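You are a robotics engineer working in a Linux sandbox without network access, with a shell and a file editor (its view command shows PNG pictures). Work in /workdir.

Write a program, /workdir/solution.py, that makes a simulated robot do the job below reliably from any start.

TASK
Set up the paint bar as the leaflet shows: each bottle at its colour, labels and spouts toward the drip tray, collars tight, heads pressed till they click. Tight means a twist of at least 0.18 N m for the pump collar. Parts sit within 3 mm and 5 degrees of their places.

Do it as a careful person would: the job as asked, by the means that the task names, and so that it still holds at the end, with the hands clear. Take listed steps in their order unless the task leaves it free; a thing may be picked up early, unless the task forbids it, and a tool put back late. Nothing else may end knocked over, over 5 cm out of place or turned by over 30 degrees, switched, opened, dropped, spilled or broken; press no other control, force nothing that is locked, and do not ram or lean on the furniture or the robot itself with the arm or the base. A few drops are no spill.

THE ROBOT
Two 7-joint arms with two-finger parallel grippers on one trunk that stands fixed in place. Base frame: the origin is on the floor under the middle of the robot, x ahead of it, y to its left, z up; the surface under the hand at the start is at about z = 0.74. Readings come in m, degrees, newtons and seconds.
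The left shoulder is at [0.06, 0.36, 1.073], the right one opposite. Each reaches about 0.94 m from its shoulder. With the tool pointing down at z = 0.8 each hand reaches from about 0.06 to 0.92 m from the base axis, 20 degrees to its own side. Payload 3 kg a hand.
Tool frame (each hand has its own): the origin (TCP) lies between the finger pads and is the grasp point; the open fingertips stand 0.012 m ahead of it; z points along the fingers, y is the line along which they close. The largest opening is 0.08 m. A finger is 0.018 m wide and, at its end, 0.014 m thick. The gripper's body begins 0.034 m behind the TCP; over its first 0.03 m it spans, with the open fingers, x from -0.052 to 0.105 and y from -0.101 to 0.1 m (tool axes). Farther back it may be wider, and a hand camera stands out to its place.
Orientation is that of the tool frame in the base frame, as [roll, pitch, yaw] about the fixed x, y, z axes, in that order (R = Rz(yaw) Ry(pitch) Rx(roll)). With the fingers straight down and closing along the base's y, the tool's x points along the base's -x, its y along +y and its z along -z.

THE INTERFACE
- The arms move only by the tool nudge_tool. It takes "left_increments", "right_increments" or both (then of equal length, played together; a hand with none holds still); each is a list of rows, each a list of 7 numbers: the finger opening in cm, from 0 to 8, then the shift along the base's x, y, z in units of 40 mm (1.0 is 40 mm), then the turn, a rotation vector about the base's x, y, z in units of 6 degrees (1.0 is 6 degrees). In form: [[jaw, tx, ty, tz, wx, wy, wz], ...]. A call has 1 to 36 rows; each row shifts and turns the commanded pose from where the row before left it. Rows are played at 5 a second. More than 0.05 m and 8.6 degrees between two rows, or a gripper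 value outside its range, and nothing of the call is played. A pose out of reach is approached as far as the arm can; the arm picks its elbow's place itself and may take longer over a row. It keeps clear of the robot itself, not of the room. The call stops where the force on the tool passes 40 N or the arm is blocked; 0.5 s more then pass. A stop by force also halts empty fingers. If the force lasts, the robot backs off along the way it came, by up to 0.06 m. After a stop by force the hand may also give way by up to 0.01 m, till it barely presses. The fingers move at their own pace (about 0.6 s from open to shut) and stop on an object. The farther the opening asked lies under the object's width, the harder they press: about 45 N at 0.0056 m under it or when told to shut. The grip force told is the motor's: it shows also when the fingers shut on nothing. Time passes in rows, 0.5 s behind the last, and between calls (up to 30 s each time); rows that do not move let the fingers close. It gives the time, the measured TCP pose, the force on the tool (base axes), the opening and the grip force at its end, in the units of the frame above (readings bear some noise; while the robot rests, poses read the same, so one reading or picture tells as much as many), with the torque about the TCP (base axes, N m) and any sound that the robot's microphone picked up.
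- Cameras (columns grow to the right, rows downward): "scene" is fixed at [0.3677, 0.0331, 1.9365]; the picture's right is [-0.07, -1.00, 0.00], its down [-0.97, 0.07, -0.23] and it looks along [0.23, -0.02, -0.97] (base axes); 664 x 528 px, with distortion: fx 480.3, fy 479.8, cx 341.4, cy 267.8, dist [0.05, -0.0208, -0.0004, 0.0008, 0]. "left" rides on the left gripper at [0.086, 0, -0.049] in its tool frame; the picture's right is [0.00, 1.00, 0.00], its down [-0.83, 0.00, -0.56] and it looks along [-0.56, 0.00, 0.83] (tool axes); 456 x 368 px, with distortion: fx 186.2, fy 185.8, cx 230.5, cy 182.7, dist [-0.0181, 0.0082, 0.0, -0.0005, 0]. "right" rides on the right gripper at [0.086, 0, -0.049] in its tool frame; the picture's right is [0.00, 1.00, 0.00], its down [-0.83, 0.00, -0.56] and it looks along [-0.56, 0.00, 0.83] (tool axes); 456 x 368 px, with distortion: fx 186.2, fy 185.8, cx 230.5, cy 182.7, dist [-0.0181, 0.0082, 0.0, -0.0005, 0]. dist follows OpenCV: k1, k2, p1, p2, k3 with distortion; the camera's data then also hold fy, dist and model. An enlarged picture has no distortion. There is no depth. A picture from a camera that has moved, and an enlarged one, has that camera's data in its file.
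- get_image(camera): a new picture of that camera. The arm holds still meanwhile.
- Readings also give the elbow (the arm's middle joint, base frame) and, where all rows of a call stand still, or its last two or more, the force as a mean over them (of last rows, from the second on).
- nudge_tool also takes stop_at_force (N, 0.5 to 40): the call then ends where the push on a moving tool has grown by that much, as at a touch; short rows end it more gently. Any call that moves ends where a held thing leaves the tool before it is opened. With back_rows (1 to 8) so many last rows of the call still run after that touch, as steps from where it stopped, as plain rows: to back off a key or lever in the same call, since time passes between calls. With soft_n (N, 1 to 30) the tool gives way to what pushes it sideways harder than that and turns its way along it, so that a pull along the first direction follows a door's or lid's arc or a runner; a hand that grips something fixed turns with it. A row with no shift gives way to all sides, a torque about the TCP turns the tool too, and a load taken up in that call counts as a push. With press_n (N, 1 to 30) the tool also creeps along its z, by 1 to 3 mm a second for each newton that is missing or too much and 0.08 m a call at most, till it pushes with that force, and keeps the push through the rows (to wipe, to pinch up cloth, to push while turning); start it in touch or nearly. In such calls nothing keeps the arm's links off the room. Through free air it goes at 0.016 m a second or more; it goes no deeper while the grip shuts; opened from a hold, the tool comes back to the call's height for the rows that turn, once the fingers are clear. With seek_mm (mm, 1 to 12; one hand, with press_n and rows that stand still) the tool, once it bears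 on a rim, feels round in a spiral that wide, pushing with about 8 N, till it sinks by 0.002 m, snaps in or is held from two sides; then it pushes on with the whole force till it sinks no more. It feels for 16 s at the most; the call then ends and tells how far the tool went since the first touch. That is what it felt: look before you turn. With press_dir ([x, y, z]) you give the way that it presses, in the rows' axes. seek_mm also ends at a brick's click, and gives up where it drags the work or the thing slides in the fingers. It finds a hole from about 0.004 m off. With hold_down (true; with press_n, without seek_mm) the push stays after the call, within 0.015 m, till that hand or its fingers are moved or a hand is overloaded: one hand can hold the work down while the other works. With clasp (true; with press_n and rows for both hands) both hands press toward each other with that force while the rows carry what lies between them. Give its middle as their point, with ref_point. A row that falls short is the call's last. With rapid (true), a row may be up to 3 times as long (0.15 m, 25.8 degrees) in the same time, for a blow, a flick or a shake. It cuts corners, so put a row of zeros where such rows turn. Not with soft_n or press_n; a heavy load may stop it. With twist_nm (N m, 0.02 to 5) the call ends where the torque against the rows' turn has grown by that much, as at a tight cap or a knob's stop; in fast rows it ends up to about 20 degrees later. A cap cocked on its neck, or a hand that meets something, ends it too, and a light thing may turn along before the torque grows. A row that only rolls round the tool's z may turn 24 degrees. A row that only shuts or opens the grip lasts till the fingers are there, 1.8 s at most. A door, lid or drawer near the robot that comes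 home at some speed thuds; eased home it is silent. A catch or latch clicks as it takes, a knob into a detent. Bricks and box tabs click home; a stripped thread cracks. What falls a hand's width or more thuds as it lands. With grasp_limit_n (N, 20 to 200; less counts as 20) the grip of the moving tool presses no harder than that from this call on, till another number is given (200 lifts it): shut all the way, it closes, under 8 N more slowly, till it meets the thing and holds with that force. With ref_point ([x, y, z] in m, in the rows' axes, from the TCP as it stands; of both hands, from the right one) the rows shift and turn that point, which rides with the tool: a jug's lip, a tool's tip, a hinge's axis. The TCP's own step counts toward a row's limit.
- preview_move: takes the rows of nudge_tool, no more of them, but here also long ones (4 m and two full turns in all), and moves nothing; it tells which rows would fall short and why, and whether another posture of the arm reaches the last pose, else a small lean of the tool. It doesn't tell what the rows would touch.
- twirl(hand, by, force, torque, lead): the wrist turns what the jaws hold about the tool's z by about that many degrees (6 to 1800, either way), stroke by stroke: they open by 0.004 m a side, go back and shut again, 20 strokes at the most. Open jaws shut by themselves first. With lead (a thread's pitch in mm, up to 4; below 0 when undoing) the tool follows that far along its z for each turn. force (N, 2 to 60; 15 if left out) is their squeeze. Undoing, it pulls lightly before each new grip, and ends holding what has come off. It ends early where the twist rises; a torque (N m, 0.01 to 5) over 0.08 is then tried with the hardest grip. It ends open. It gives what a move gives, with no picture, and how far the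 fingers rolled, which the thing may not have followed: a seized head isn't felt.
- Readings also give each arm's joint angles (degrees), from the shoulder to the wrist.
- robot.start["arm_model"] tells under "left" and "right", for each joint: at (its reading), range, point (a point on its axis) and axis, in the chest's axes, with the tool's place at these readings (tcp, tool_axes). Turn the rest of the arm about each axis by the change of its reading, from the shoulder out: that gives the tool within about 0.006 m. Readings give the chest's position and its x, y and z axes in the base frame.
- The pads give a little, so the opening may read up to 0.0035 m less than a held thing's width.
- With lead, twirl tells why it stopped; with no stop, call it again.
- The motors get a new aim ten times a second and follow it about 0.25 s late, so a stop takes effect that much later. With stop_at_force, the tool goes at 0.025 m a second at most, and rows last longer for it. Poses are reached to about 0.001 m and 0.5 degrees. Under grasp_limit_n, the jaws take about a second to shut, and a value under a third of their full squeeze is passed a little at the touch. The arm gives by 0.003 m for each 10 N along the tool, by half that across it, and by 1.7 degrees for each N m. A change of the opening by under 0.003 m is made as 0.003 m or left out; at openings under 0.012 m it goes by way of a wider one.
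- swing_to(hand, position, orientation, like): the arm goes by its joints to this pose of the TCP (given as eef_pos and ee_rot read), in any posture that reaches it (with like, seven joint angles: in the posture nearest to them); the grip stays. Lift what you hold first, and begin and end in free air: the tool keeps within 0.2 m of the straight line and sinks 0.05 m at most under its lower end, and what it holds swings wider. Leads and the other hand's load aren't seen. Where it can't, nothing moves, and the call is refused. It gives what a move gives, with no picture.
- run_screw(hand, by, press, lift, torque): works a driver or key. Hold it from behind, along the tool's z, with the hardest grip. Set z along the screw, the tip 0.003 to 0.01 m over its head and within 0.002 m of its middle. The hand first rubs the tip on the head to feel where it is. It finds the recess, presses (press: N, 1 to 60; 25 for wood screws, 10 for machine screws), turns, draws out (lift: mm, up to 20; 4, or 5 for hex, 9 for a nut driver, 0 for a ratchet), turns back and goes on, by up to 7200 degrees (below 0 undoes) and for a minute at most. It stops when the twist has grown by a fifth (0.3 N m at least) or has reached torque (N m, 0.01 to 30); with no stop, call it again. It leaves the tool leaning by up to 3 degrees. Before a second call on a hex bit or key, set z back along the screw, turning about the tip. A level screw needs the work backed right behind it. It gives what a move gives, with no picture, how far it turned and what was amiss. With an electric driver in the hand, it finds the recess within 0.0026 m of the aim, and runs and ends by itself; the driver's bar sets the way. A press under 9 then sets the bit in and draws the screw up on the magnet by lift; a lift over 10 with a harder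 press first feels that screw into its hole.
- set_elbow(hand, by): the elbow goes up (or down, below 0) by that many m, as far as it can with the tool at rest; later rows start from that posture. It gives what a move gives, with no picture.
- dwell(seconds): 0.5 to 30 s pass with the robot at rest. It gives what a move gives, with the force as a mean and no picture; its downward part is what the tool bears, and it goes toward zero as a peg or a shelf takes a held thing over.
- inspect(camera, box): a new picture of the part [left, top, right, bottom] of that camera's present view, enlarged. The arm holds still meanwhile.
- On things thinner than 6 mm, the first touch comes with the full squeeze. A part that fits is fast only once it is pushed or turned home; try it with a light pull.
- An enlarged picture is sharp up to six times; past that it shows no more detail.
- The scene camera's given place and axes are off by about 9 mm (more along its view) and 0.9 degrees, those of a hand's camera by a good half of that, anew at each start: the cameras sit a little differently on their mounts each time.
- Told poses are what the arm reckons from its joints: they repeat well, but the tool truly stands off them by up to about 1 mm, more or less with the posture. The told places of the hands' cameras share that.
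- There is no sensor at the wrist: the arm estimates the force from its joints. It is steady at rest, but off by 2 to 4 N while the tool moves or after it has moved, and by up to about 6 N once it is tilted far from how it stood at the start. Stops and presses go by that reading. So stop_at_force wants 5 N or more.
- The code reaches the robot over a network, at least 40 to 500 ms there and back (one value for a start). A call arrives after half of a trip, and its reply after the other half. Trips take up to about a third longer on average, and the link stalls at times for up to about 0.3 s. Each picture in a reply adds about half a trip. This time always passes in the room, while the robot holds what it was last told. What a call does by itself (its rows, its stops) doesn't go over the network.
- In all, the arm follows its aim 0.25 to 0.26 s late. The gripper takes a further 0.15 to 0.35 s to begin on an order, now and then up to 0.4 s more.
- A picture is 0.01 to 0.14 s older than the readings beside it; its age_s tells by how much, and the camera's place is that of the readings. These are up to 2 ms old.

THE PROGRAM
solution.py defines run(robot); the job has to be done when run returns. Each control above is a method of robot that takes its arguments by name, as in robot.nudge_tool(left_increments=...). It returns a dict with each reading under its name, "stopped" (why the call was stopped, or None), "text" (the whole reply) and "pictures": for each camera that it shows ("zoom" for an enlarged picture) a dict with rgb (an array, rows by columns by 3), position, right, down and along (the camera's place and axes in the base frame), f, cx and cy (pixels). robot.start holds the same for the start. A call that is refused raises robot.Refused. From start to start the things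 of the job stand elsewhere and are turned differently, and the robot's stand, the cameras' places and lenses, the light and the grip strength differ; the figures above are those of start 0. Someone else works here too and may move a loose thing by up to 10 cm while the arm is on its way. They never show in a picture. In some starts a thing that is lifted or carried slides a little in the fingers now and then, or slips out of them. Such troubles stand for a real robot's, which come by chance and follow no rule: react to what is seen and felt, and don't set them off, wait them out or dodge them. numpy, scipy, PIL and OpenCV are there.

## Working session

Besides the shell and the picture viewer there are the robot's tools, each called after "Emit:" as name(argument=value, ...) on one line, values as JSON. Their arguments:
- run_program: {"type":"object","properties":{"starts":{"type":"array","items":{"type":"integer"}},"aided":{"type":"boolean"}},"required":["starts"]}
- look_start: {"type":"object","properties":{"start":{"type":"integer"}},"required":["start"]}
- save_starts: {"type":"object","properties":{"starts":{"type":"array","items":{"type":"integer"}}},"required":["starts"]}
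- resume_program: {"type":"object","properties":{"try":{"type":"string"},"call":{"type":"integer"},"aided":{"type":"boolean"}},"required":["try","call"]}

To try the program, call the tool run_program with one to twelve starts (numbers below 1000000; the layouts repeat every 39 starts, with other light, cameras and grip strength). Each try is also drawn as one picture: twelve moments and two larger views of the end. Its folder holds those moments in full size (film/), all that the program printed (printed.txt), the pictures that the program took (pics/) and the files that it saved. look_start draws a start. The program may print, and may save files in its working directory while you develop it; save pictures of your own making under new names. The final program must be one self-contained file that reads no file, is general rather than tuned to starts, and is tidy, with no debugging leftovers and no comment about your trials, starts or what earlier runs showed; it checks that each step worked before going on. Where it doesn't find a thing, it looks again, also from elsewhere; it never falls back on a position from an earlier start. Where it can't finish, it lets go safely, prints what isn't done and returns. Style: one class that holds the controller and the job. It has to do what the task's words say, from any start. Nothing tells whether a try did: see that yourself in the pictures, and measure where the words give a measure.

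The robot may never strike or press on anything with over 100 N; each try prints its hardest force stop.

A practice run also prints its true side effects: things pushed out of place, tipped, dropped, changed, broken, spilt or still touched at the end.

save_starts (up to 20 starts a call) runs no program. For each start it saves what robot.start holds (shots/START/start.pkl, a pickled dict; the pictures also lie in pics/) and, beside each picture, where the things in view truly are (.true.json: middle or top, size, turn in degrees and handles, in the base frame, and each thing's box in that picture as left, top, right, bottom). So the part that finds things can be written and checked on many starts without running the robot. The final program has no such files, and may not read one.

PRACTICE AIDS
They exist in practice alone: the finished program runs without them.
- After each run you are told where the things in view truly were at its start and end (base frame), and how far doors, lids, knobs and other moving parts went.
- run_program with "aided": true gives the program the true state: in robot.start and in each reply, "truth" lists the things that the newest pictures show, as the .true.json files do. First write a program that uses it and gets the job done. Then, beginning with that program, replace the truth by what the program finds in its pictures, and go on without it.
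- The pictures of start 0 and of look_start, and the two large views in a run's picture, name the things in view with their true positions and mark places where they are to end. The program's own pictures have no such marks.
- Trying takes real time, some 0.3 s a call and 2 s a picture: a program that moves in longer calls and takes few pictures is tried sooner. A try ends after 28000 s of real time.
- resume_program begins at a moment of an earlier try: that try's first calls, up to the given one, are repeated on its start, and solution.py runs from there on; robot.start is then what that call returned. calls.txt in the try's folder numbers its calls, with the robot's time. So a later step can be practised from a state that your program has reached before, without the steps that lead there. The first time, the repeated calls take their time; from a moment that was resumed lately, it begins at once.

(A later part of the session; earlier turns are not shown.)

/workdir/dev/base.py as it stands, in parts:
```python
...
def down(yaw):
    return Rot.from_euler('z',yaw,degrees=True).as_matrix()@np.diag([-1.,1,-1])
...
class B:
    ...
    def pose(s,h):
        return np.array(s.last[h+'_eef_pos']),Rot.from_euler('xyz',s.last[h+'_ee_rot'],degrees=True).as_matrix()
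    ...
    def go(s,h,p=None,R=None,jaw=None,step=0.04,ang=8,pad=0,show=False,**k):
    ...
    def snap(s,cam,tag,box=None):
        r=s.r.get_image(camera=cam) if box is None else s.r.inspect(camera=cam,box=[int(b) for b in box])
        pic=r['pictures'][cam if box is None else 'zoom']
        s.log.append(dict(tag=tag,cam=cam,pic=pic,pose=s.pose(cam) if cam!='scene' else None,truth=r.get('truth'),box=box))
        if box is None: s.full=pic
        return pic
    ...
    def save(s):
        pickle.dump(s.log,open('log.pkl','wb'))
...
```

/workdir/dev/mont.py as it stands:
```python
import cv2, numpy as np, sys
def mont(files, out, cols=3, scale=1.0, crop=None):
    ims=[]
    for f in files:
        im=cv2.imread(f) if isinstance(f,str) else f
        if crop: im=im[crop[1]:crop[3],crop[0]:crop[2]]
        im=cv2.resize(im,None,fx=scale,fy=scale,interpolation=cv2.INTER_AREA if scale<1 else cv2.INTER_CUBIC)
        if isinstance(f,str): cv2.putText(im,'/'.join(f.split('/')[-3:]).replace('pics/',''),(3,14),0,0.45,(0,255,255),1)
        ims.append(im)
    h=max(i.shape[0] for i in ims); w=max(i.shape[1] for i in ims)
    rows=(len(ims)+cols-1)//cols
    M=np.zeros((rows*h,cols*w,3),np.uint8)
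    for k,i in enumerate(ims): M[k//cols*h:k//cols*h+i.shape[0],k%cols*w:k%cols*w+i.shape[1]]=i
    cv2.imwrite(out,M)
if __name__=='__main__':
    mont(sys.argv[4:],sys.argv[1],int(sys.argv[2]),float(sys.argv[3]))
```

View /workdir/dev/m1.png

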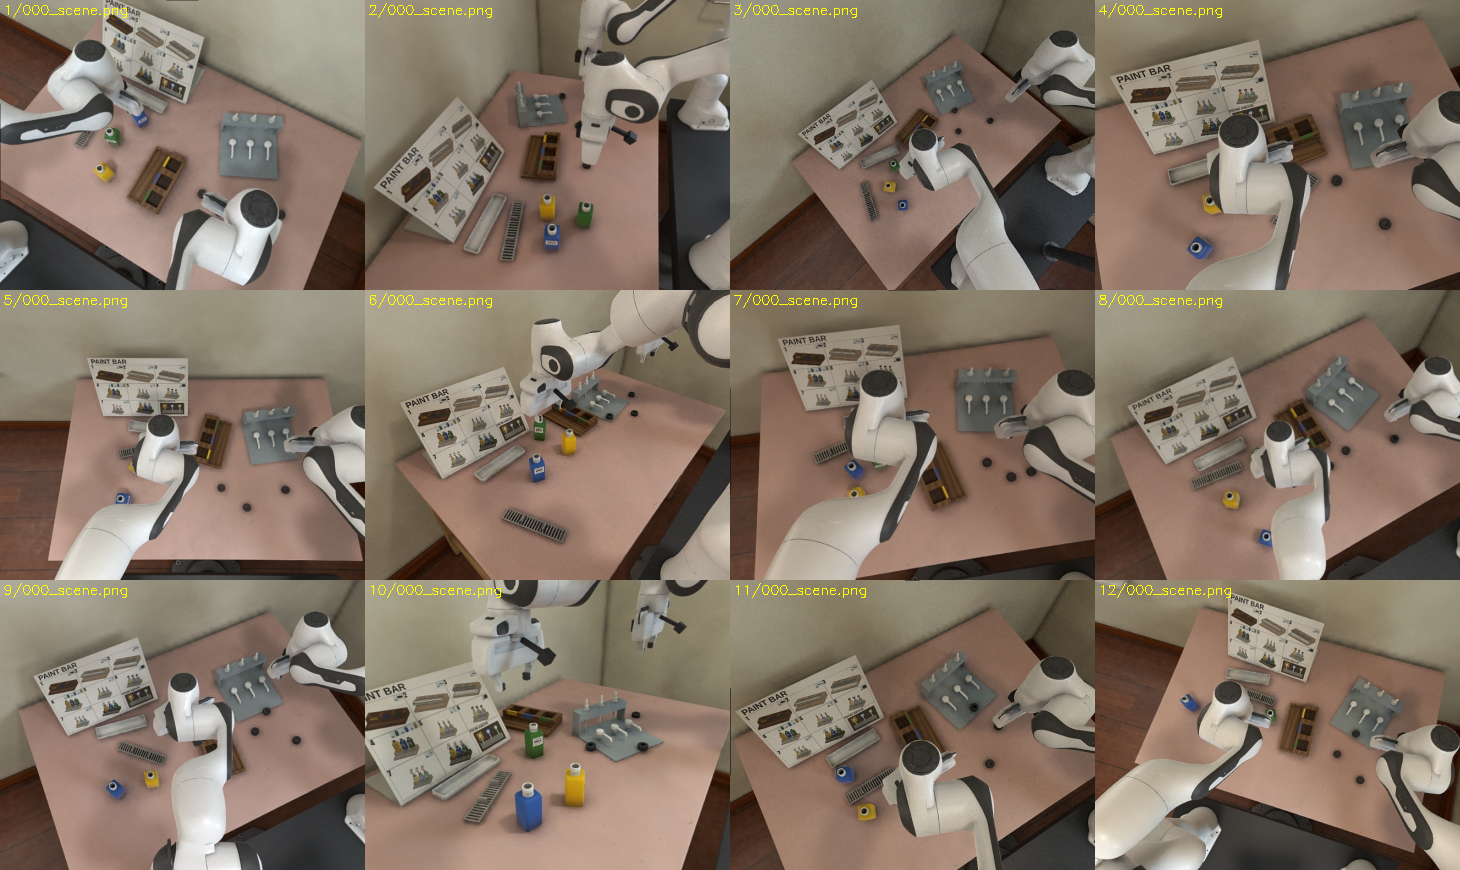

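```bash
cd /workdir
python3 dev/mont.py dev/m1.png 3 1 shots/1/pics/000_left.png shots/4/pics/000_right.png shots/7/pics/000_left.png shots/10/pics/000_right.png shots/45/pics/000_left.png shots/52/pics/000_right.png; python3 - <<'E'
import pickle,numpy as np
from scipy.spatial.transform import Rotation as Rot
np.set_printoptions(suppress=True,precision=4)
for s in (0,1,4,7,10,45,52):
    st=pickle.load(open(f'/workdir/shots/{s}/start.pkl','rb'))
    for h in('left','right'):
        p=st['pictures'][h]; R=Rot.from_euler('xyz',st[h+'_ee_rot'],degrees=True).as_matrix()
        print(s,h,R.T@(np.array(p['position'])-st[h+'_eef_pos']),R.T@p['along'],R.T@p['right'],p['f'],p['cx'],p['cy'],p['rgb'].shape,p['dist'])
print(st.keys()); print(st['arm_model']['left']); print(st['text'][:1500])
E
```

```text
0 left [ 0.0859 -0.0004 -0.0487] [-0.5626 -0.0015  0.8268] [-0.0001  1.      0.0017] 186.2 230.5 182.7 (368, 456, 3) [-0.0181  0.0082  0.     -0.0005  0.    ]
0 right [ 0.0854  0.0006 -0.0487] [-0.5635 -0.0004  0.8262] [0.0011 1.     0.0012] 186.2 230.5 182.7 (368, 456, 3) [-0.0181  0.0082  0.     -0.0005  0.    ]
1 left [ 0.0868  0.0001 -0.0486] [-0.5623  0.0013  0.827 ] [ 0.0009  1.     -0.0009] 186.2 230.5 182.7 (368, 456, 3) [-0.0181  0.0082  0.     -0.0005  0.    ]
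1 right [ 0.0854 -0.0008 -0.0488] [-0.5624  0.0007  0.8269] [ 0.0002  1.     -0.0007] 186.2 230.5 182.7 (368, 456, 3) [-0.0181  0.0082  0.     -0.0005  0.    ]
4 left [ 0.0859  0.0009 -0.0488] [-0.5616 -0.0008  0.8274] [-0.0009  1.      0.0005] 186.2 230.5 182.7 (368, 456, 3) [-0.0181  0.0082  0.     -0.0005  0.    ]
4 right [ 0.0861 -0.0005 -0.0488] [-0.5626 -0.0001  0.8267] [-0.0003  1.     -0.0001] 186.2 230.5 182.7 (368, 456, 3) [-0.0181  0.0082  0.     -0.0005  0.    ]
7 left [ 0.0851  0.0001 -0.0486] [-0.5613 -0.0014  0.8276] [-0.0017  1.      0.0005] 186.2 230.5 182.7 (368, 456, 3) [-0.0181  0.0082  0.     -0.0005  0.    ]
7 right [ 0.0865  0.0004 -0.0486] [-0.5616 -0.0018  0.8274] [-0.0018  1.      0.001 ] 186.2 230.5 182.7 (368, 456, 3) [-0.0181  0.0082  0.     -0.0005  0.    ]
10 left [ 0.0853  0.0003 -0.0486] [-0.5626 -0.0016  0.8267] [-0.0005  1.      0.0017] 186.2 230.5 182.7 (368, 456, 3) [-0.0181  0.0082  0.     -0.0005  0.    ]
10 right [ 0.0864  0.0001 -0.0489] [-0.5624 -0.0017  0.8269] [-0.0004  1.      0.0018] 186.2 230.5 182.7 (368, 456, 3) [-0.0181  0.0082  0.     -0.0005  0.    ]
45 left [ 0.0855  0.0001 -0.0484] [-0.562   0.0013  0.8271] [ 0.0006  1.     -0.0012] 186.2 230.5 182.7 (368, 456, 3) [-0.0181  0.0082  0.     -0.0005  0.    ]
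45 right [ 0.0872  0.0006 -0.0483] [-0.5624  0.0018  0.8269] [ 0.0008  1.     -0.0018] 186.2 230.5 182.7 (368, 456, 3) [-0.0181  0.0082  0.     -0.0005  0.    ]
52 left [ 0.0866  0.0005 -0.0486] [-0.5626 -0.0008  0.8267] [-0.0008  1.      0.0004] 186.2 230.5 182.7 (368, 456, 3) [-0.0181  0.0082  0.     -0.0005  0.    ]
52 right [ 0.0855 -0.0005 -0.0486] [-0.5616 -0.      0.8274] [-0.0006  1.     -0.0005] 186.2 230.5 182.7 (368, 456, 3) [-0.0181  0.0082  0.     -0.0005  0.    ]
dict_keys(['stopped', 'text', 't', 'left_eef_pos', 'left_ee_rot', 'left_wrist_force', 'left_ft_torque', 'left_width', 'left_gripper_force', 'left_joint angles', 'left_elbow', 'right_eef_pos', 'right_ee_rot', 'right_wrist_force', 'right_ft_torque', 'right_width', 'right_gripper_force', 'right_joint angles', 'right_elbow', 'chest position', 'chest axes', 'pictures', 'arm_model'])
{'at': [6.54, 1.74, 4.67, 126.91, -0.19, 51.34, 11.33], 'range': [[-164.0, 164.0], [-99.0, 99.0], [-164.0, 164.0], [6.0, 174.0], [-164.0, 164.0], [-33.0, 179.0], [-209.0, 119.0]], 'point': [[0.06, 0.36, 0.0], [0.06, 0.36, 0.0], [0.0695, 0.3589, 0.3159], [0.1504, 0.3429, 0.3134], [0.4951, 0.2741, 0.138], [0.4951, 0.2741, 0.138], [0.5814, 0.2569, 0.031]], 'axis': [[0.0, 0.0, -1.0], [0.1139, 0.9935, 0.0], [-0.0302, 0.0035, -0.9995], [0.1944, 0.9809, -0.0025], [-0.7658, 0.1533, 0.6245], [0.1964, 0.9805, 0.0001], [-0.0002, -0.0001, 1.0]], 'slides': [False, False, False, False, False, False, False], 'tcp': [0.5814, 0.2569, -0.069], 'tool_axes': [[-1.0, -0.0001, -0.0002], [-0.0001, 1.0, 0.0001], [0.0002, 0.0001, -1.0]]}
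t: 0.0
left_eef_pos: [0.5813, 0.2568, 1.004]
left_ee_rot: [-180.0, 0.0, -180.0]
left_wrist_force: [0.0, 0.0, 0.0]
left_ft_torque: [0.0, 0.0, 0.0]
left_width: 0.08
left_gripper_force: 0.1
left_joint angles: [6.5, 1.7, 4.7, 126.9, -0.2, 51.3, 11.3]
left_elbow: [0.1499, 0.3428, 1.386]
right_eef_pos: [0.3645, -0.6489, 1.0136]
right_ee_rot: [180.0, 0.0, 180.0]
right_wrist_force: [0.0, 0.0, 0.0]
right_ft_torque: [0.0, 0.0, 0.0]
right_width: 0.08
right_gripper_force: 0.1
right_joint angles: [-44.1, -17.8, 0.6, 146.9, 0.2, 50.9, -43.7]
right_elbow: [0.048, -0.347, 1.3989]
chest position: [-0.0001, -0.0001, 1.0731]
chest axes: [[1.0, 0.0, 0.0], [0.0, 1.0, 0.0], [0.0, 0.0, 1.0]]
```

View /workdir/dev/m1.png

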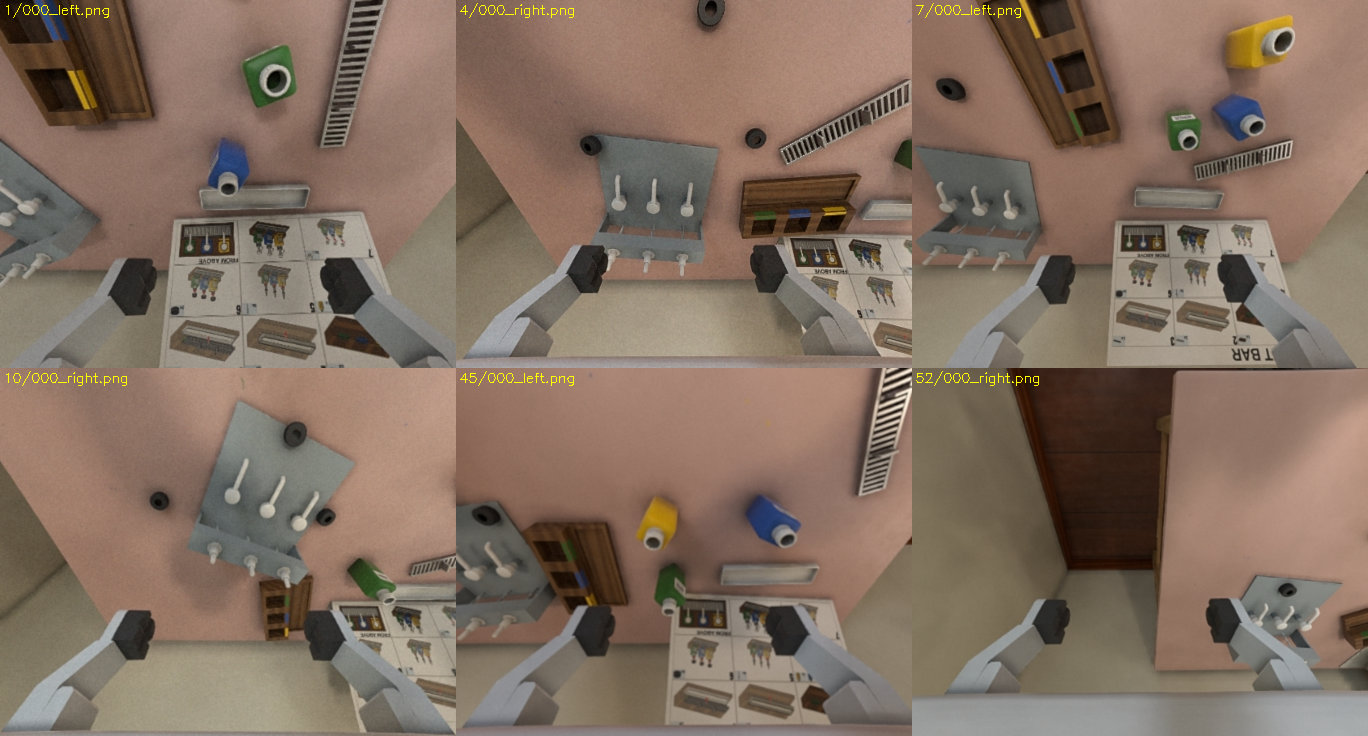

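```bash
cd /workdir; python3 - <<'E'
import pickle,numpy as np
np.set_printoptions(suppress=True,precision=2)
L=pickle.load(open('runs/005_start0/log.pkl','rb'))
for l in L[:40]:
    p,R=l['pose']; c=l['pic']
    print(l['tag'],l['cam'],1000*R.T@(np.array(c['position'])-p),1000*R.T@c['along'],c['f'],c['rgb'].shape,l['box'],c['cx'],c['cy'])
E
cat runs/005_start0/calls.txt | head -8; cat solution.py | tail -30
```

```text
stand left [ 86.17  -0.6  -48.2 ] [-562.71   -0.18  826.69] 477.0 (373, 456, 3) [np.float64(142.22522939357205), np.float64(111.50383328776012), np.float64(319.0374429776258), np.float64(254.0943281136099)] 227.7 186.7
stand left [ 85.88  -0.59 -48.61] [-562.48   -0.45  826.82] 477.0 (373, 456, 3) [np.float64(141.82371608861368), np.float64(111.07652290238762), np.float64(318.9673121474233), np.float64(253.93426165949217)] 230.2 187.9
stand left [ 85.97  -0.68 -48.71] [-562.45    0.54  826.81] 477.0 (373, 456, 3) [np.float64(141.46508705173025), np.float64(110.95795497710868), np.float64(318.91163509665625), np.float64(254.060009852049)] 230.2 188.1
stand left [ 85.1   -0.44 -48.5 ] [-562.82    0.5   826.64] 477.0 (373, 456, 3) [np.float64(142.81638423824757), np.float64(111.60740618288972), np.float64(319.18908450692027), np.float64(253.84345478665804)] 227.7 187.9
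stand left [ 85.21   0.35 -48.65] [-562.47    1.44  826.87] 477.0 (373, 456, 3) [np.float64(141.6760053856089), np.float64(111.19189582592864), np.float64(318.8491927443759), np.float64(254.07349853461173)] 230.2 186.7
stand left [ 85.66  -0.21 -48.31] [-563.55    0.38  826.16] 636.2 (373, 456, 3) [np.float64(163.65521304673103), np.float64(129.7785208375104), np.float64(296.3907312376226), np.float64(236.82329357210043)] 231.1 186.9
stand left [ 86.42  -0.86 -48.75] [-562.63   -0.62  826.73] 477.0 (373, 456, 3) [np.float64(142.29527906658515), np.float64(110.9213481339219), np.float64(319.3317290826262), np.float64(253.69267879201956)] 227.7 189.3
stand left [ 86.53  -0.49 -48.69] [-561.66    0.29  827.4 ] 477.0 (373, 456, 3) [np.float64(142.3948185515605), np.float64(111.14696137352459), np.float64(319.46113959952197), np.float64(253.94238157349352)] 227.7 187.9
stand left [ 86.45  -0.56 -48.78] [-561.66    0.15  827.4 ] 186.2 (368, 456, 3) None 230.5 182.7
tray left [ 85.86  -0.67 -48.5 ] [-562.24    0.65  826.95] 575.4 (373, 456, 3) [np.float64(156.35630860013126), np.float64(123.30257623155057), np.float64(303.43507265826327), np.float64(241.91448273004414)] 230.8 188.4
tray left [ 85.6   -0.49 -48.36] [-562.69    0.61  826.59] 575.4 (373, 456, 3) [np.float64(157.313369522887), np.float64(124.17769021866901), np.float64(304.1533491530484), np.float64(242.59702863008948)] 227.7 185.1
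tray left [ 85.57  -0.23 -48.19] [-563.64    1.56  826.12] 575.1 (373, 456, 3) [np.float64(157.12939638707087), np.float64(122.95202320082558), np.float64(304.0127294120797), np.float64(241.40632402744558)] 227.7 189.9
tray left [ 86.71  -0.28 -48.55] [-562.33   -0.1   826.87] 575.1 (373, 456, 3) [np.float64(157.1206321132247), np.float64(122.9302812994612), np.float64(304.24546388082894), np.float64(241.57933917656138)] 227.7 189.9
tray left [ 86.51  -0.27 -48.81] [-561.26   -0.21  827.61] 575.4 (373, 456, 3) [np.float64(156.96832972750633), np.float64(123.84838713183238), np.float64(303.67274244130437), np.float64(242.1583973848953)] 230.8 186.8
grate left [ 85.67  -0.85 -48.32] [-563.45    0.49  826.15] 604.3 (373, 456, 3) [np.float64(160.83535949436316), np.float64(127.5421969338947), np.float64(300.6238338126172), np.float64(240.2748375131318)] 229.3 183.5
grate left [ 85.7   -0.63 -48.15] [-563.32    0.65  826.16] 603.9 (373, 456, 3) [np.float64(159.5266318393417), np.float64(125.61859519593524), np.float64(299.5767752407101), np.float64(238.56225922929684)] 232.7 190.2
grate left [ 85.33  -0.08 -48.32] [-562.8     1.4   826.51] 604.3 (373, 456, 3) [np.float64(160.7040823158004), np.float64(125.98093340222565), np.float64(300.84301317294506), np.float64(238.99620022250357)] 229.3 190.2
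grate left [ 86.61  -0.18 -49.05] [-562.74   -2.02  826.67] 604.3 (373, 456, 3) [np.float64(160.69295314411215), np.float64(126.413212433647), np.float64(300.5772922584466), np.float64(239.22316333230384)] 229.3 186.8
grate left [ 86.85   0.03 -48.74] [-561.23   -0.28  827.73] 604.3 (373, 456, 3) [np.float64(161.19710831518358), np.float64(125.97440197894235), np.float64(301.15909803165266), np.float64(238.84697433093356)] 226.1 190.2
yellow left [ 86.14  -0.63 -48.28] [-562.76   -0.39  826.59] 930.9 (373, 456, 3) [np.float64(184.4584446249867), np.float64(145.99604627207898), np.float64(275.43535662819005), np.float64(219.36452369401715)] 232.8 189.6
yellow left [ 85.49  -0.44 -48.4 ] [-563.09    0.23  826.49] 931.7 (373, 456, 3) [np.float64(185.60524942659632), np.float64(146.3492657285973), np.float64(276.34894712806897), np.float64(219.52966710075265)] 227.7 187.2
yellow left [ 85.52   0.15 -48.52] [-562.54    1.12  826.81] 930.9 (373, 456, 3) [np.float64(184.1806185479347), np.float64(145.79819767899528), np.float64(275.27889912190176), np.float64(219.26455298058158)] 232.8 189.6
yellow left [ 86.52  -0.06 -48.55] [-562.61   -0.96  826.82] 931.7 (373, 456, 3) [np.float64(185.67726720072892), np.float64(145.369909990809), np.float64(276.5249977118996), np.float64(218.63420879014018)] 227.7 192.3
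yellow left [ 86.83   0.06 -48.74] [-561.15   -1.02  827.82] 930.9 (373, 456, 3) [np.float64(184.6639582817582), np.float64(146.46833044323233), np.float64(275.57492138113804), np.float64(219.78362326531283)] 232.8 187.2
yellow left [ 85.54   0.61 -48.3 ] [-562.2     1.51  827.04] 931.7 (373, 456, 3) [np.float64(185.4090659962353), np.float64(146.51576210172928), np.float64(276.3835047274749), np.float64(219.88224494950313)] 227.7 187.2
yellow left [ 85.61   0.64 -48.36] [-561.94    0.85  827.28] 930.9 (373, 456, 3) [np.float64(184.57560219979766), np.float64(146.82062937855716), np.float64(275.34484273539044), np.float64(220.02162981048684)] 232.8 184.5
stand right [ 85.33   0.31 -48.71] [-562.43    0.28  826.79] 477.0 (373, 456, 3) [np.float64(142.36894180125265), np.float64(111.98454958214485), np.float64(319.4459536397836), np.float64(254.78859138741177)] 227.7 186.7
stand right [ 85.48   0.45 -48.66] [-562.83    0.16  826.69] 479.7 (373, 456, 3) [np.float64(142.41972035268407), np.float64(111.18686938475332), np.float64(318.8494946890595), np.float64(253.46894546247546)] 228.9 187.9
stand right [ 85.27   0.6  -48.52] [-562.23    0.01  827.06] 477.0 (373, 456, 3) [np.float64(142.02883324614743), np.float64(111.55226873461406), np.float64(319.39316770502506), np.float64(254.5880223304831)] 227.7 186.7
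stand right [ 85.26   0.13 -48.71] [-561.55   -1.02  827.5 ] 479.7 (373, 456, 3) [np.float64(142.4090711873007), np.float64(111.68070550533717), np.float64(318.9627244614784), np.float64(254.06268395225464)] 228.9 186.7
stand right [ 85.42  -0.59 -48.55] [-561.13    0.77  827.78] 477.0 (373, 456, 3) [np.float64(142.37849871209136), np.float64(110.99710827420361), np.float64(319.36867450277344), np.float64(253.73112100862468)] 227.7 189.3
stand right [ 85.77  -0.98 -48.46] [-560.98    0.74  827.85] 474.1 (373, 456, 3) [np.float64(140.74600028491778), np.float64(110.81409367367694), np.float64(318.1810446290138), np.float64(253.90687137052856)] 231.6 189.3
stand right [ 85.31   0.42 -49.05] [-562.08   -0.92  827.03] 636.2 (373, 456, 3) [np.float64(163.08237713239984), np.float64(128.795484289893), np.float64(296.04659159122855), np.float64(236.02468949862583)] 231.1 188.6
stand right [ 85.72   1.12 -48.76] [-562.42   -0.21  826.85] 479.7 (373, 456, 3) [np.float64(143.3281441026138), np.float64(111.56316472620261), np.float64(319.91394305245205), np.float64(253.9710671051044)] 226.5 187.9
stand right [ 86.33   0.57 -48.71] [-562.46    1.45  826.69] 477.0 (373, 456, 3) [np.float64(140.9089904070791), np.float64(111.69934325107447), np.float64(317.57640448720747), np.float64(254.17306428343602)] 233.0 186.7
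stand right [ 86.33   0.57 -48.71] [-562.43    1.59  826.79] 186.2 (368, 456, 3) None 230.5 182.7
board right [ 85.24   1.11 -48.71] [-562.88   -0.46  826.49] 456.0 (373, 456, 3) [np.float64(138.2795970085951), np.float64(108.5951662659281), np.float64(323.17653135504673), np.float64(257.70559719048583)] 227.7 186.6
board right [ 86.28   0.73 -48.67] [-562.74    1.66  826.7 ] 458.6 (373, 456, 3) [np.float64(138.51615397692893), np.float64(108.16275970686908), np.float64(322.973570271607), np.float64(256.9187405896739)] 229.0 188.0
board right [ 85.31  -0.01 -48.86] [-561.87   -0.71  827.18] 456.0 (373, 456, 3) [np.float64(138.48552805590492), np.float64(108.45506758523167), np.float64(323.15886580678097), np.float64(257.3851786746478)] 227.7 186.6
barrel right [ 85.84   0.54 -48.55] [-563.09   -0.24  826.42] 1347.8 (373, 456, 3) [np.float64(198.8197269644498), np.float64(157.16239690607892), np.float64(261.67269711275105), np.float64(207.85027605793476)] 235.0 191.2
1 1.4 s nudge_tool
2 3.5 s nudge_tool
3 3.6 s inspect
4 5.5 s nudge_tool
5 5.5 s inspect
6 8.0 s nudge_tool
7 8.1 s inspect
8 10.3 s nudge_tool
        R=s.pose(h)[1] if R is None else R
        s.go(h,p,R,**k)
        for i in range(2):
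            if np.linalg.norm(s.pose(h)[0]-p)<0.0003: break
            s.go(h,p,R)
    def tell(s,name):
        s.truth=s.r.get_image(camera='scene')['truth']
        for t in s.find(name): print('   TRUE',t,file=OUT,flush=True)
def at(pose,p):
    return np.array([pose[0],pose[1],740])/1000+Rot.from_euler('z',pose[2],degrees=True).apply(np.array(p,float)/1000)
def up(z): return np.array([0,0,z/1000])
def run(robot):
    b=B(robot); h='right'; b.jaw[h]=5
    b.go(h,b.pose(h)[0]+up(100),down(0))
    b.zoom_at(h,'tight',[.673,-.132,.88],.04)
    g=at((751.87,-303.12,0),[0,0,42]); R=down(8.75)
    b.go(h,g+up(200),R,jaw=4.5); b.exact(h,g+up(30),R); b.go(h,g,R,step=.005,stop_at_force=6,show=True); b.go(h,jaw=0,pad=4,show=True)
    b.zoom_at(h,'headgrip',g,.05)
    b.go(h,g+up(20),R,step=.004,show=True); b.go(h,g+up(200),R); b.zoom_at(h,'headheld',g+up(200),.05); b.tell('head')
    b.go(h,g+up(200),down(90))
    p=np.array([.6735,-.1322,.926]); R=down(164.17)
    b.go(h,p+up(60),R); b.exact(h,p+up(30),R,show=True); b.zoom_at(h,'headover',p+up(10),.06);  b.zoom_at(h,'headover',p-up(30),.03)
    b.exact(h,p+up(4),R,show=True)
    for k in range(26):
        b.last=robot.nudge_tool(right_increments=[[0,0,0,-1/40,0,0,0]]+[[0]*7]*1); b.show(h)
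        if b.last['stopped'] or b.last['right_wrist_force'][2]>30: break
        if k%5==4: b.tell('head')
    b.tell('head'); b.tell('barrel')
    b.go(h,jaw=4.5,pad=3,show=True); b.go(h,p+up(60),R); b.tell('head'); b.tell('barrel');  b.zoom_at(h,'headon',p-up(10),.06)
    b.save()
```

```bash
cd /workdir; python3 - <<'E'
import pickle,numpy as np
from scipy.spatial.transform import Rotation as Rot
np.set_printoptions(suppress=True,precision=2,linewidth=200)
CAM_R=np.array([[0,1,0],[-0.8268,0,-0.5625],[-0.5625,0,0.8268]]).T
L=pickle.load(open('runs/005_start0/log.pkl','rb'))
for l in L[:52]:
    p,R=l['pose']; c=l['pic']
    Rc=np.array([c['right'],c['down'],c['along']]).T
    Rt=Rot.from_matrix(Rc@CAM_R.T).as_matrix()
    d=np.array(c['position'])-Rt@[.086,0,-.0486]-p
    print(l['tag'],l['cam'],p*1000,Rot.from_matrix(R).as_euler('xyz',degrees=True),'d',1000*d,'w',Rot.from_matrix(Rt@R.T).as_rotvec(degrees=True))
E
```

```text
stand left [645.9 -47.9 960.5] [179.9  -0.4 164. ] d [-0.31 -0.5  -0.38] w [-0.05 -0.    0.05]
stand left [686.9 -58.9 972.6] [-180.  -12.  164.] d [-0.06 -0.63 -0.02] w [-0.03  0.01  0.  ]
stand left [597.5 -32.8 929.8] [-179.9   15.6  164.1] d [-0.16 -0.56  0.11] w [-0.03  0.01  0.07]
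stand left [682.9   1.7 960.9] [-179.9   -0.2  120.1] d [ 0.14 -0.98 -0.06] w [-0.01 -0.02  0.03]
stand left [739.6  10.6 960. ] [180.   -0.3  80. ] d [ 0.33 -0.86  0.04] w [-0.01 -0.07  0.04]
stand left [ 605.6   -1.3 1043.1] [179.7  -0.6 149.9] d [ 0.29 -0.29 -0.19] w [-0.06 -0.04  0.09]
stand left [647.5 -97.7 960.2] [-179.8   -0.1 -160.2] d [-0.1  -0.93  0.17] w [-0.07 -0.04  0.06]
stand left [ 652.7 -142.8  950.4] [-179.8    5.8 -134.8] d [-0.13 -0.69 -0.06] w [-0.08  0.01  0.08]
stand left [ 652.7 -142.8  950.4] [-179.8    5.8 -134.8] d [-0.03 -0.69  0.04] w [-0.09  0.    0.09]
tray left [711.2 284.4 984.4] [179.8  -9.2 179.9] d [ 0.11 -0.54 -0.15] w [-0.01  0.02  0.1 ]
tray left [710.5 359.3 972.2] [180.   -0.7 129.9] d [-0.01 -0.54 -0.22] w [-0.03  0.01  0.11]
tray left [773.6 441.  936.3] [180.   15.9  90.1] d [-0.11 -0.55 -0.15] w [-0.08 -0.08  0.06]
tray left [710.5 209.3 972.1] [-179.8   -0.3 -130.1] d [-0.27 -0.71 -0.06] w [-0.03 -0.02  0.04]
tray left [748.6 145.7 949. ] [-179.7   10.7  -99.8] d [ 0.1  -0.62 -0.03] w [-0.1  -0.06  0.06]
grate left [580.3 182.2 988.7] [-179.9   -9.8  179.8] d [ 0.34 -0.74 -0.24] w [-0.01 -0.07  0.09]
grate left [580.8 257.6 976.4] [179.9  -0.3 130.2] d [-0.17 -0.6  -0.36] w [-0.05 -0.03  0.08]
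grate left [642.4 338.9 939.5] [179.9  15.9  89.9] d [ 0.02 -0.73 -0.04] w [-0.02 -0.07  0.05]
grate left [579.4 105.9 976. ] [-179.9   -0.3 -129.8] d [-0.15 -0.64  0.48] w [-0.08 -0.12  0.01]
grate left [618.8  44.3 953.1] [-179.9   10.8 -100.3] d [-0.23 -0.88 -0.17] w [-0.1  -0.05  0.04]
yellow left [ 472.8  211.2 1032.8] [179.8  -9.4 180. ] d [-0.17 -0.59 -0.27] w [-0.06 -0.02  0.08]
yellow left [ 470.8  286.8 1020.6] [-179.9   -0.4  130. ] d [ 0.07 -0.66 -0.14] w [-0.04 -0.01  0.05]
yellow left [535.7 367.6 983.7] [179.9  15.8  90.1] d [ 0.23 -0.48  0.05] w [-0.   -0.07  0.03]
yellow left [ 471.8  134.9 1020.7] [-179.9   -0.1 -130.1] d [-0.29 -0.44 -0.04] w [-0.06 -0.08  0.05]
yellow left [510.2  73.4 997.1] [ 179.9   10.5 -100.1] d [-0.18 -0.88 -0.17] w [-0.11 -0.07  0.01]
yellow left [ 621.4  261.4 1019.3] [-179.8   -0.2   30.3] d [ 0.   -0.88 -0.33] w [-0.05 -0.06  0.06]
yellow left [ 576.1  217.2 1037.8] [180.  -14.7   9.9] d [-0.13 -0.8  -0.38] w [-0.01 -0.04  0.09]
stand right [645.6 -93.  959.6] [-180.    -0.4 -164.3] d [0.55 0.53 0.1 ] w [-0.01  0.    0.04]
stand right [687.2 -81.5 973.9] [ 179.9  -12.1 -163.9] d [ 0.38  0.65 -0.02] w [-0.01 -0.02  0.07]
stand right [ 596.7 -106.9  929.2] [-180.    15.6 -164.1] d [0.51 0.81 0.09] w [-0.05  0.01  0.04]
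stand right [ 683.9 -141.5  960.8] [-180.    -0.4 -120.1] d [0.26 0.64 0.  ] w [-0.1  -0.05  0.03]
stand right [ 739.1 -150.5  960.5] [-179.8   -0.3  -80. ] d [ 0.38  0.57 -0.19] w [-0.1  -0.01  0.07]
stand right [ 777.6 -132.9  959.6] [179.6  -0.1 -49.9] d [ 0.59  0.67 -0.31] w [-0.09 -0.05  0.05]
stand right [ 605.5 -139.5 1042.4] [ 179.6   -0.1 -149.8] d [0.38 0.68 0.41] w [-0.09 -0.02  0.04]
stand right [647.8 -42.5 961. ] [-179.6   -0.5  160.1] d [0.65 0.98 0.14] w [-0.04  0.02  0.05]
stand right [666.2  14.8 950.7] [179.5   5.7 124.9] d [0.44 0.72 0.09] w [-0.   -0.01  0.13]
stand right [666.2  14.8 950.7] [179.5   5.7 124.9] d [0.45 0.73 0.08] w [ 0.   -0.    0.14]
board right [ 610.8 -374.  1069.4] [-179.9   -0.4 -180. ] d [0.78 1.1  0.14] w [-0.05 -0.03  0.01]
board right [ 642.2 -245.1 1054.4] [-179.8    5.8  129.8] d [0.54 0.8  0.06] w [ 0.01 -0.04  0.11]
board right [ 665.7 -518.5 1054.1] [-180.     5.6 -120.2] d [0.32 0.55 0.26] w [-0.08 -0.06  0.04]
barrel right [ 802.5 -366.4  986.2] [-179.9   -0.1 -171. ] d [0.1  0.63 0.01] w [-0.07 -0.05  0.08]
barrel right [ 758.9 -374.6  963.5] [ 179.8   20.6 -171. ] d [0.37 0.84 0.33] w [-0.01 -0.04  0.07]
barrel right [ 818.9 -418.8  975.9] [ 179.9   10.8 -109.8] d [0.3  0.47 0.33] w [-0.05 -0.05  0.03]
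barrel right [ 801.1 -312.7  975.4] [180.   10.5 130.1] d [0.57 0.55 0.14] w [-0.07 -0.06  0.05]
head right [ 688.3 -312.5  906.4] [-179.9    0.  -171.3] d [0.45 0.83 0.34] w [-0.05 -0.03  0.03]
head right [ 643.7 -320.5  885.4] [-180.    20.6 -170.9] d [0.45 0.85 0.01] w [-0.11  0.01  0.09]
head right [ 703.9 -365.6  897. ] [-179.9   10.6 -109.8] d [0.24 0.78 0.34] w [-0.08 -0.03  0.01]
head right [ 685.6 -259.3  897.7] [179.8  10.6 130.2] d [0.58 0.85 0.48] w [-0.08 -0.03  0.08]
collar right [ 402.6 -127.   881.3] [ 179.9   -0.2 -171.3] d [ 0.46  0.91 -0.35] w [-0.06 -0.04 -0.01]
collar right [ 358.6 -133.6  858.5] [-179.8   20.7 -171.1] d [0.36 0.74 0.21] w [-0.11 -0.    0.08]
collar right [ 419.1 -179.2  871.4] [ 179.8   10.6 -109.8] d [ 0.25  0.76 -0.11] w [-0.13 -0.07  0.06]
collar right [400.5 -72.5 871.4] [-179.9   10.7  130.2] d [0.49 0.75 0.28] w [-0.05 -0.01  0.06]
barrel_open right [ 830.6 -290.7  853.6] [-180.    -0.1 -171.2] d [ 0.22  0.56 -0.38] w [-0.02 -0.05  0.09]
```

```bash
cd /workdir; cat > dev/exp_survey.py <<'E'

def run(robot):
    b=B(robot)
    for h,s in(('left',1),('right',-1)):
        p,_=b.pose(h); b.go(h,[p[0],p[1],1.12]); b.go(h,[.38,s*.5,1.12],down(0))
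    for h,s in(('left',1),('right',-1)):
        for x,y,yaw in((.47,.42,0),(.47,.10,0),(.70,.10,80),(.70,.44,-80)):
            b.go(h,[x,s*y,1.11],down(s*yaw),pad=1); b.snap(h,'survey')
        b.go(h,[.38,s*.5,1.12],down(0))
    b.snap('scene','scene')
    b.save()
E
cat dev/base.py dev/exp_survey.py > solution.py
```

```text
(no output)
```

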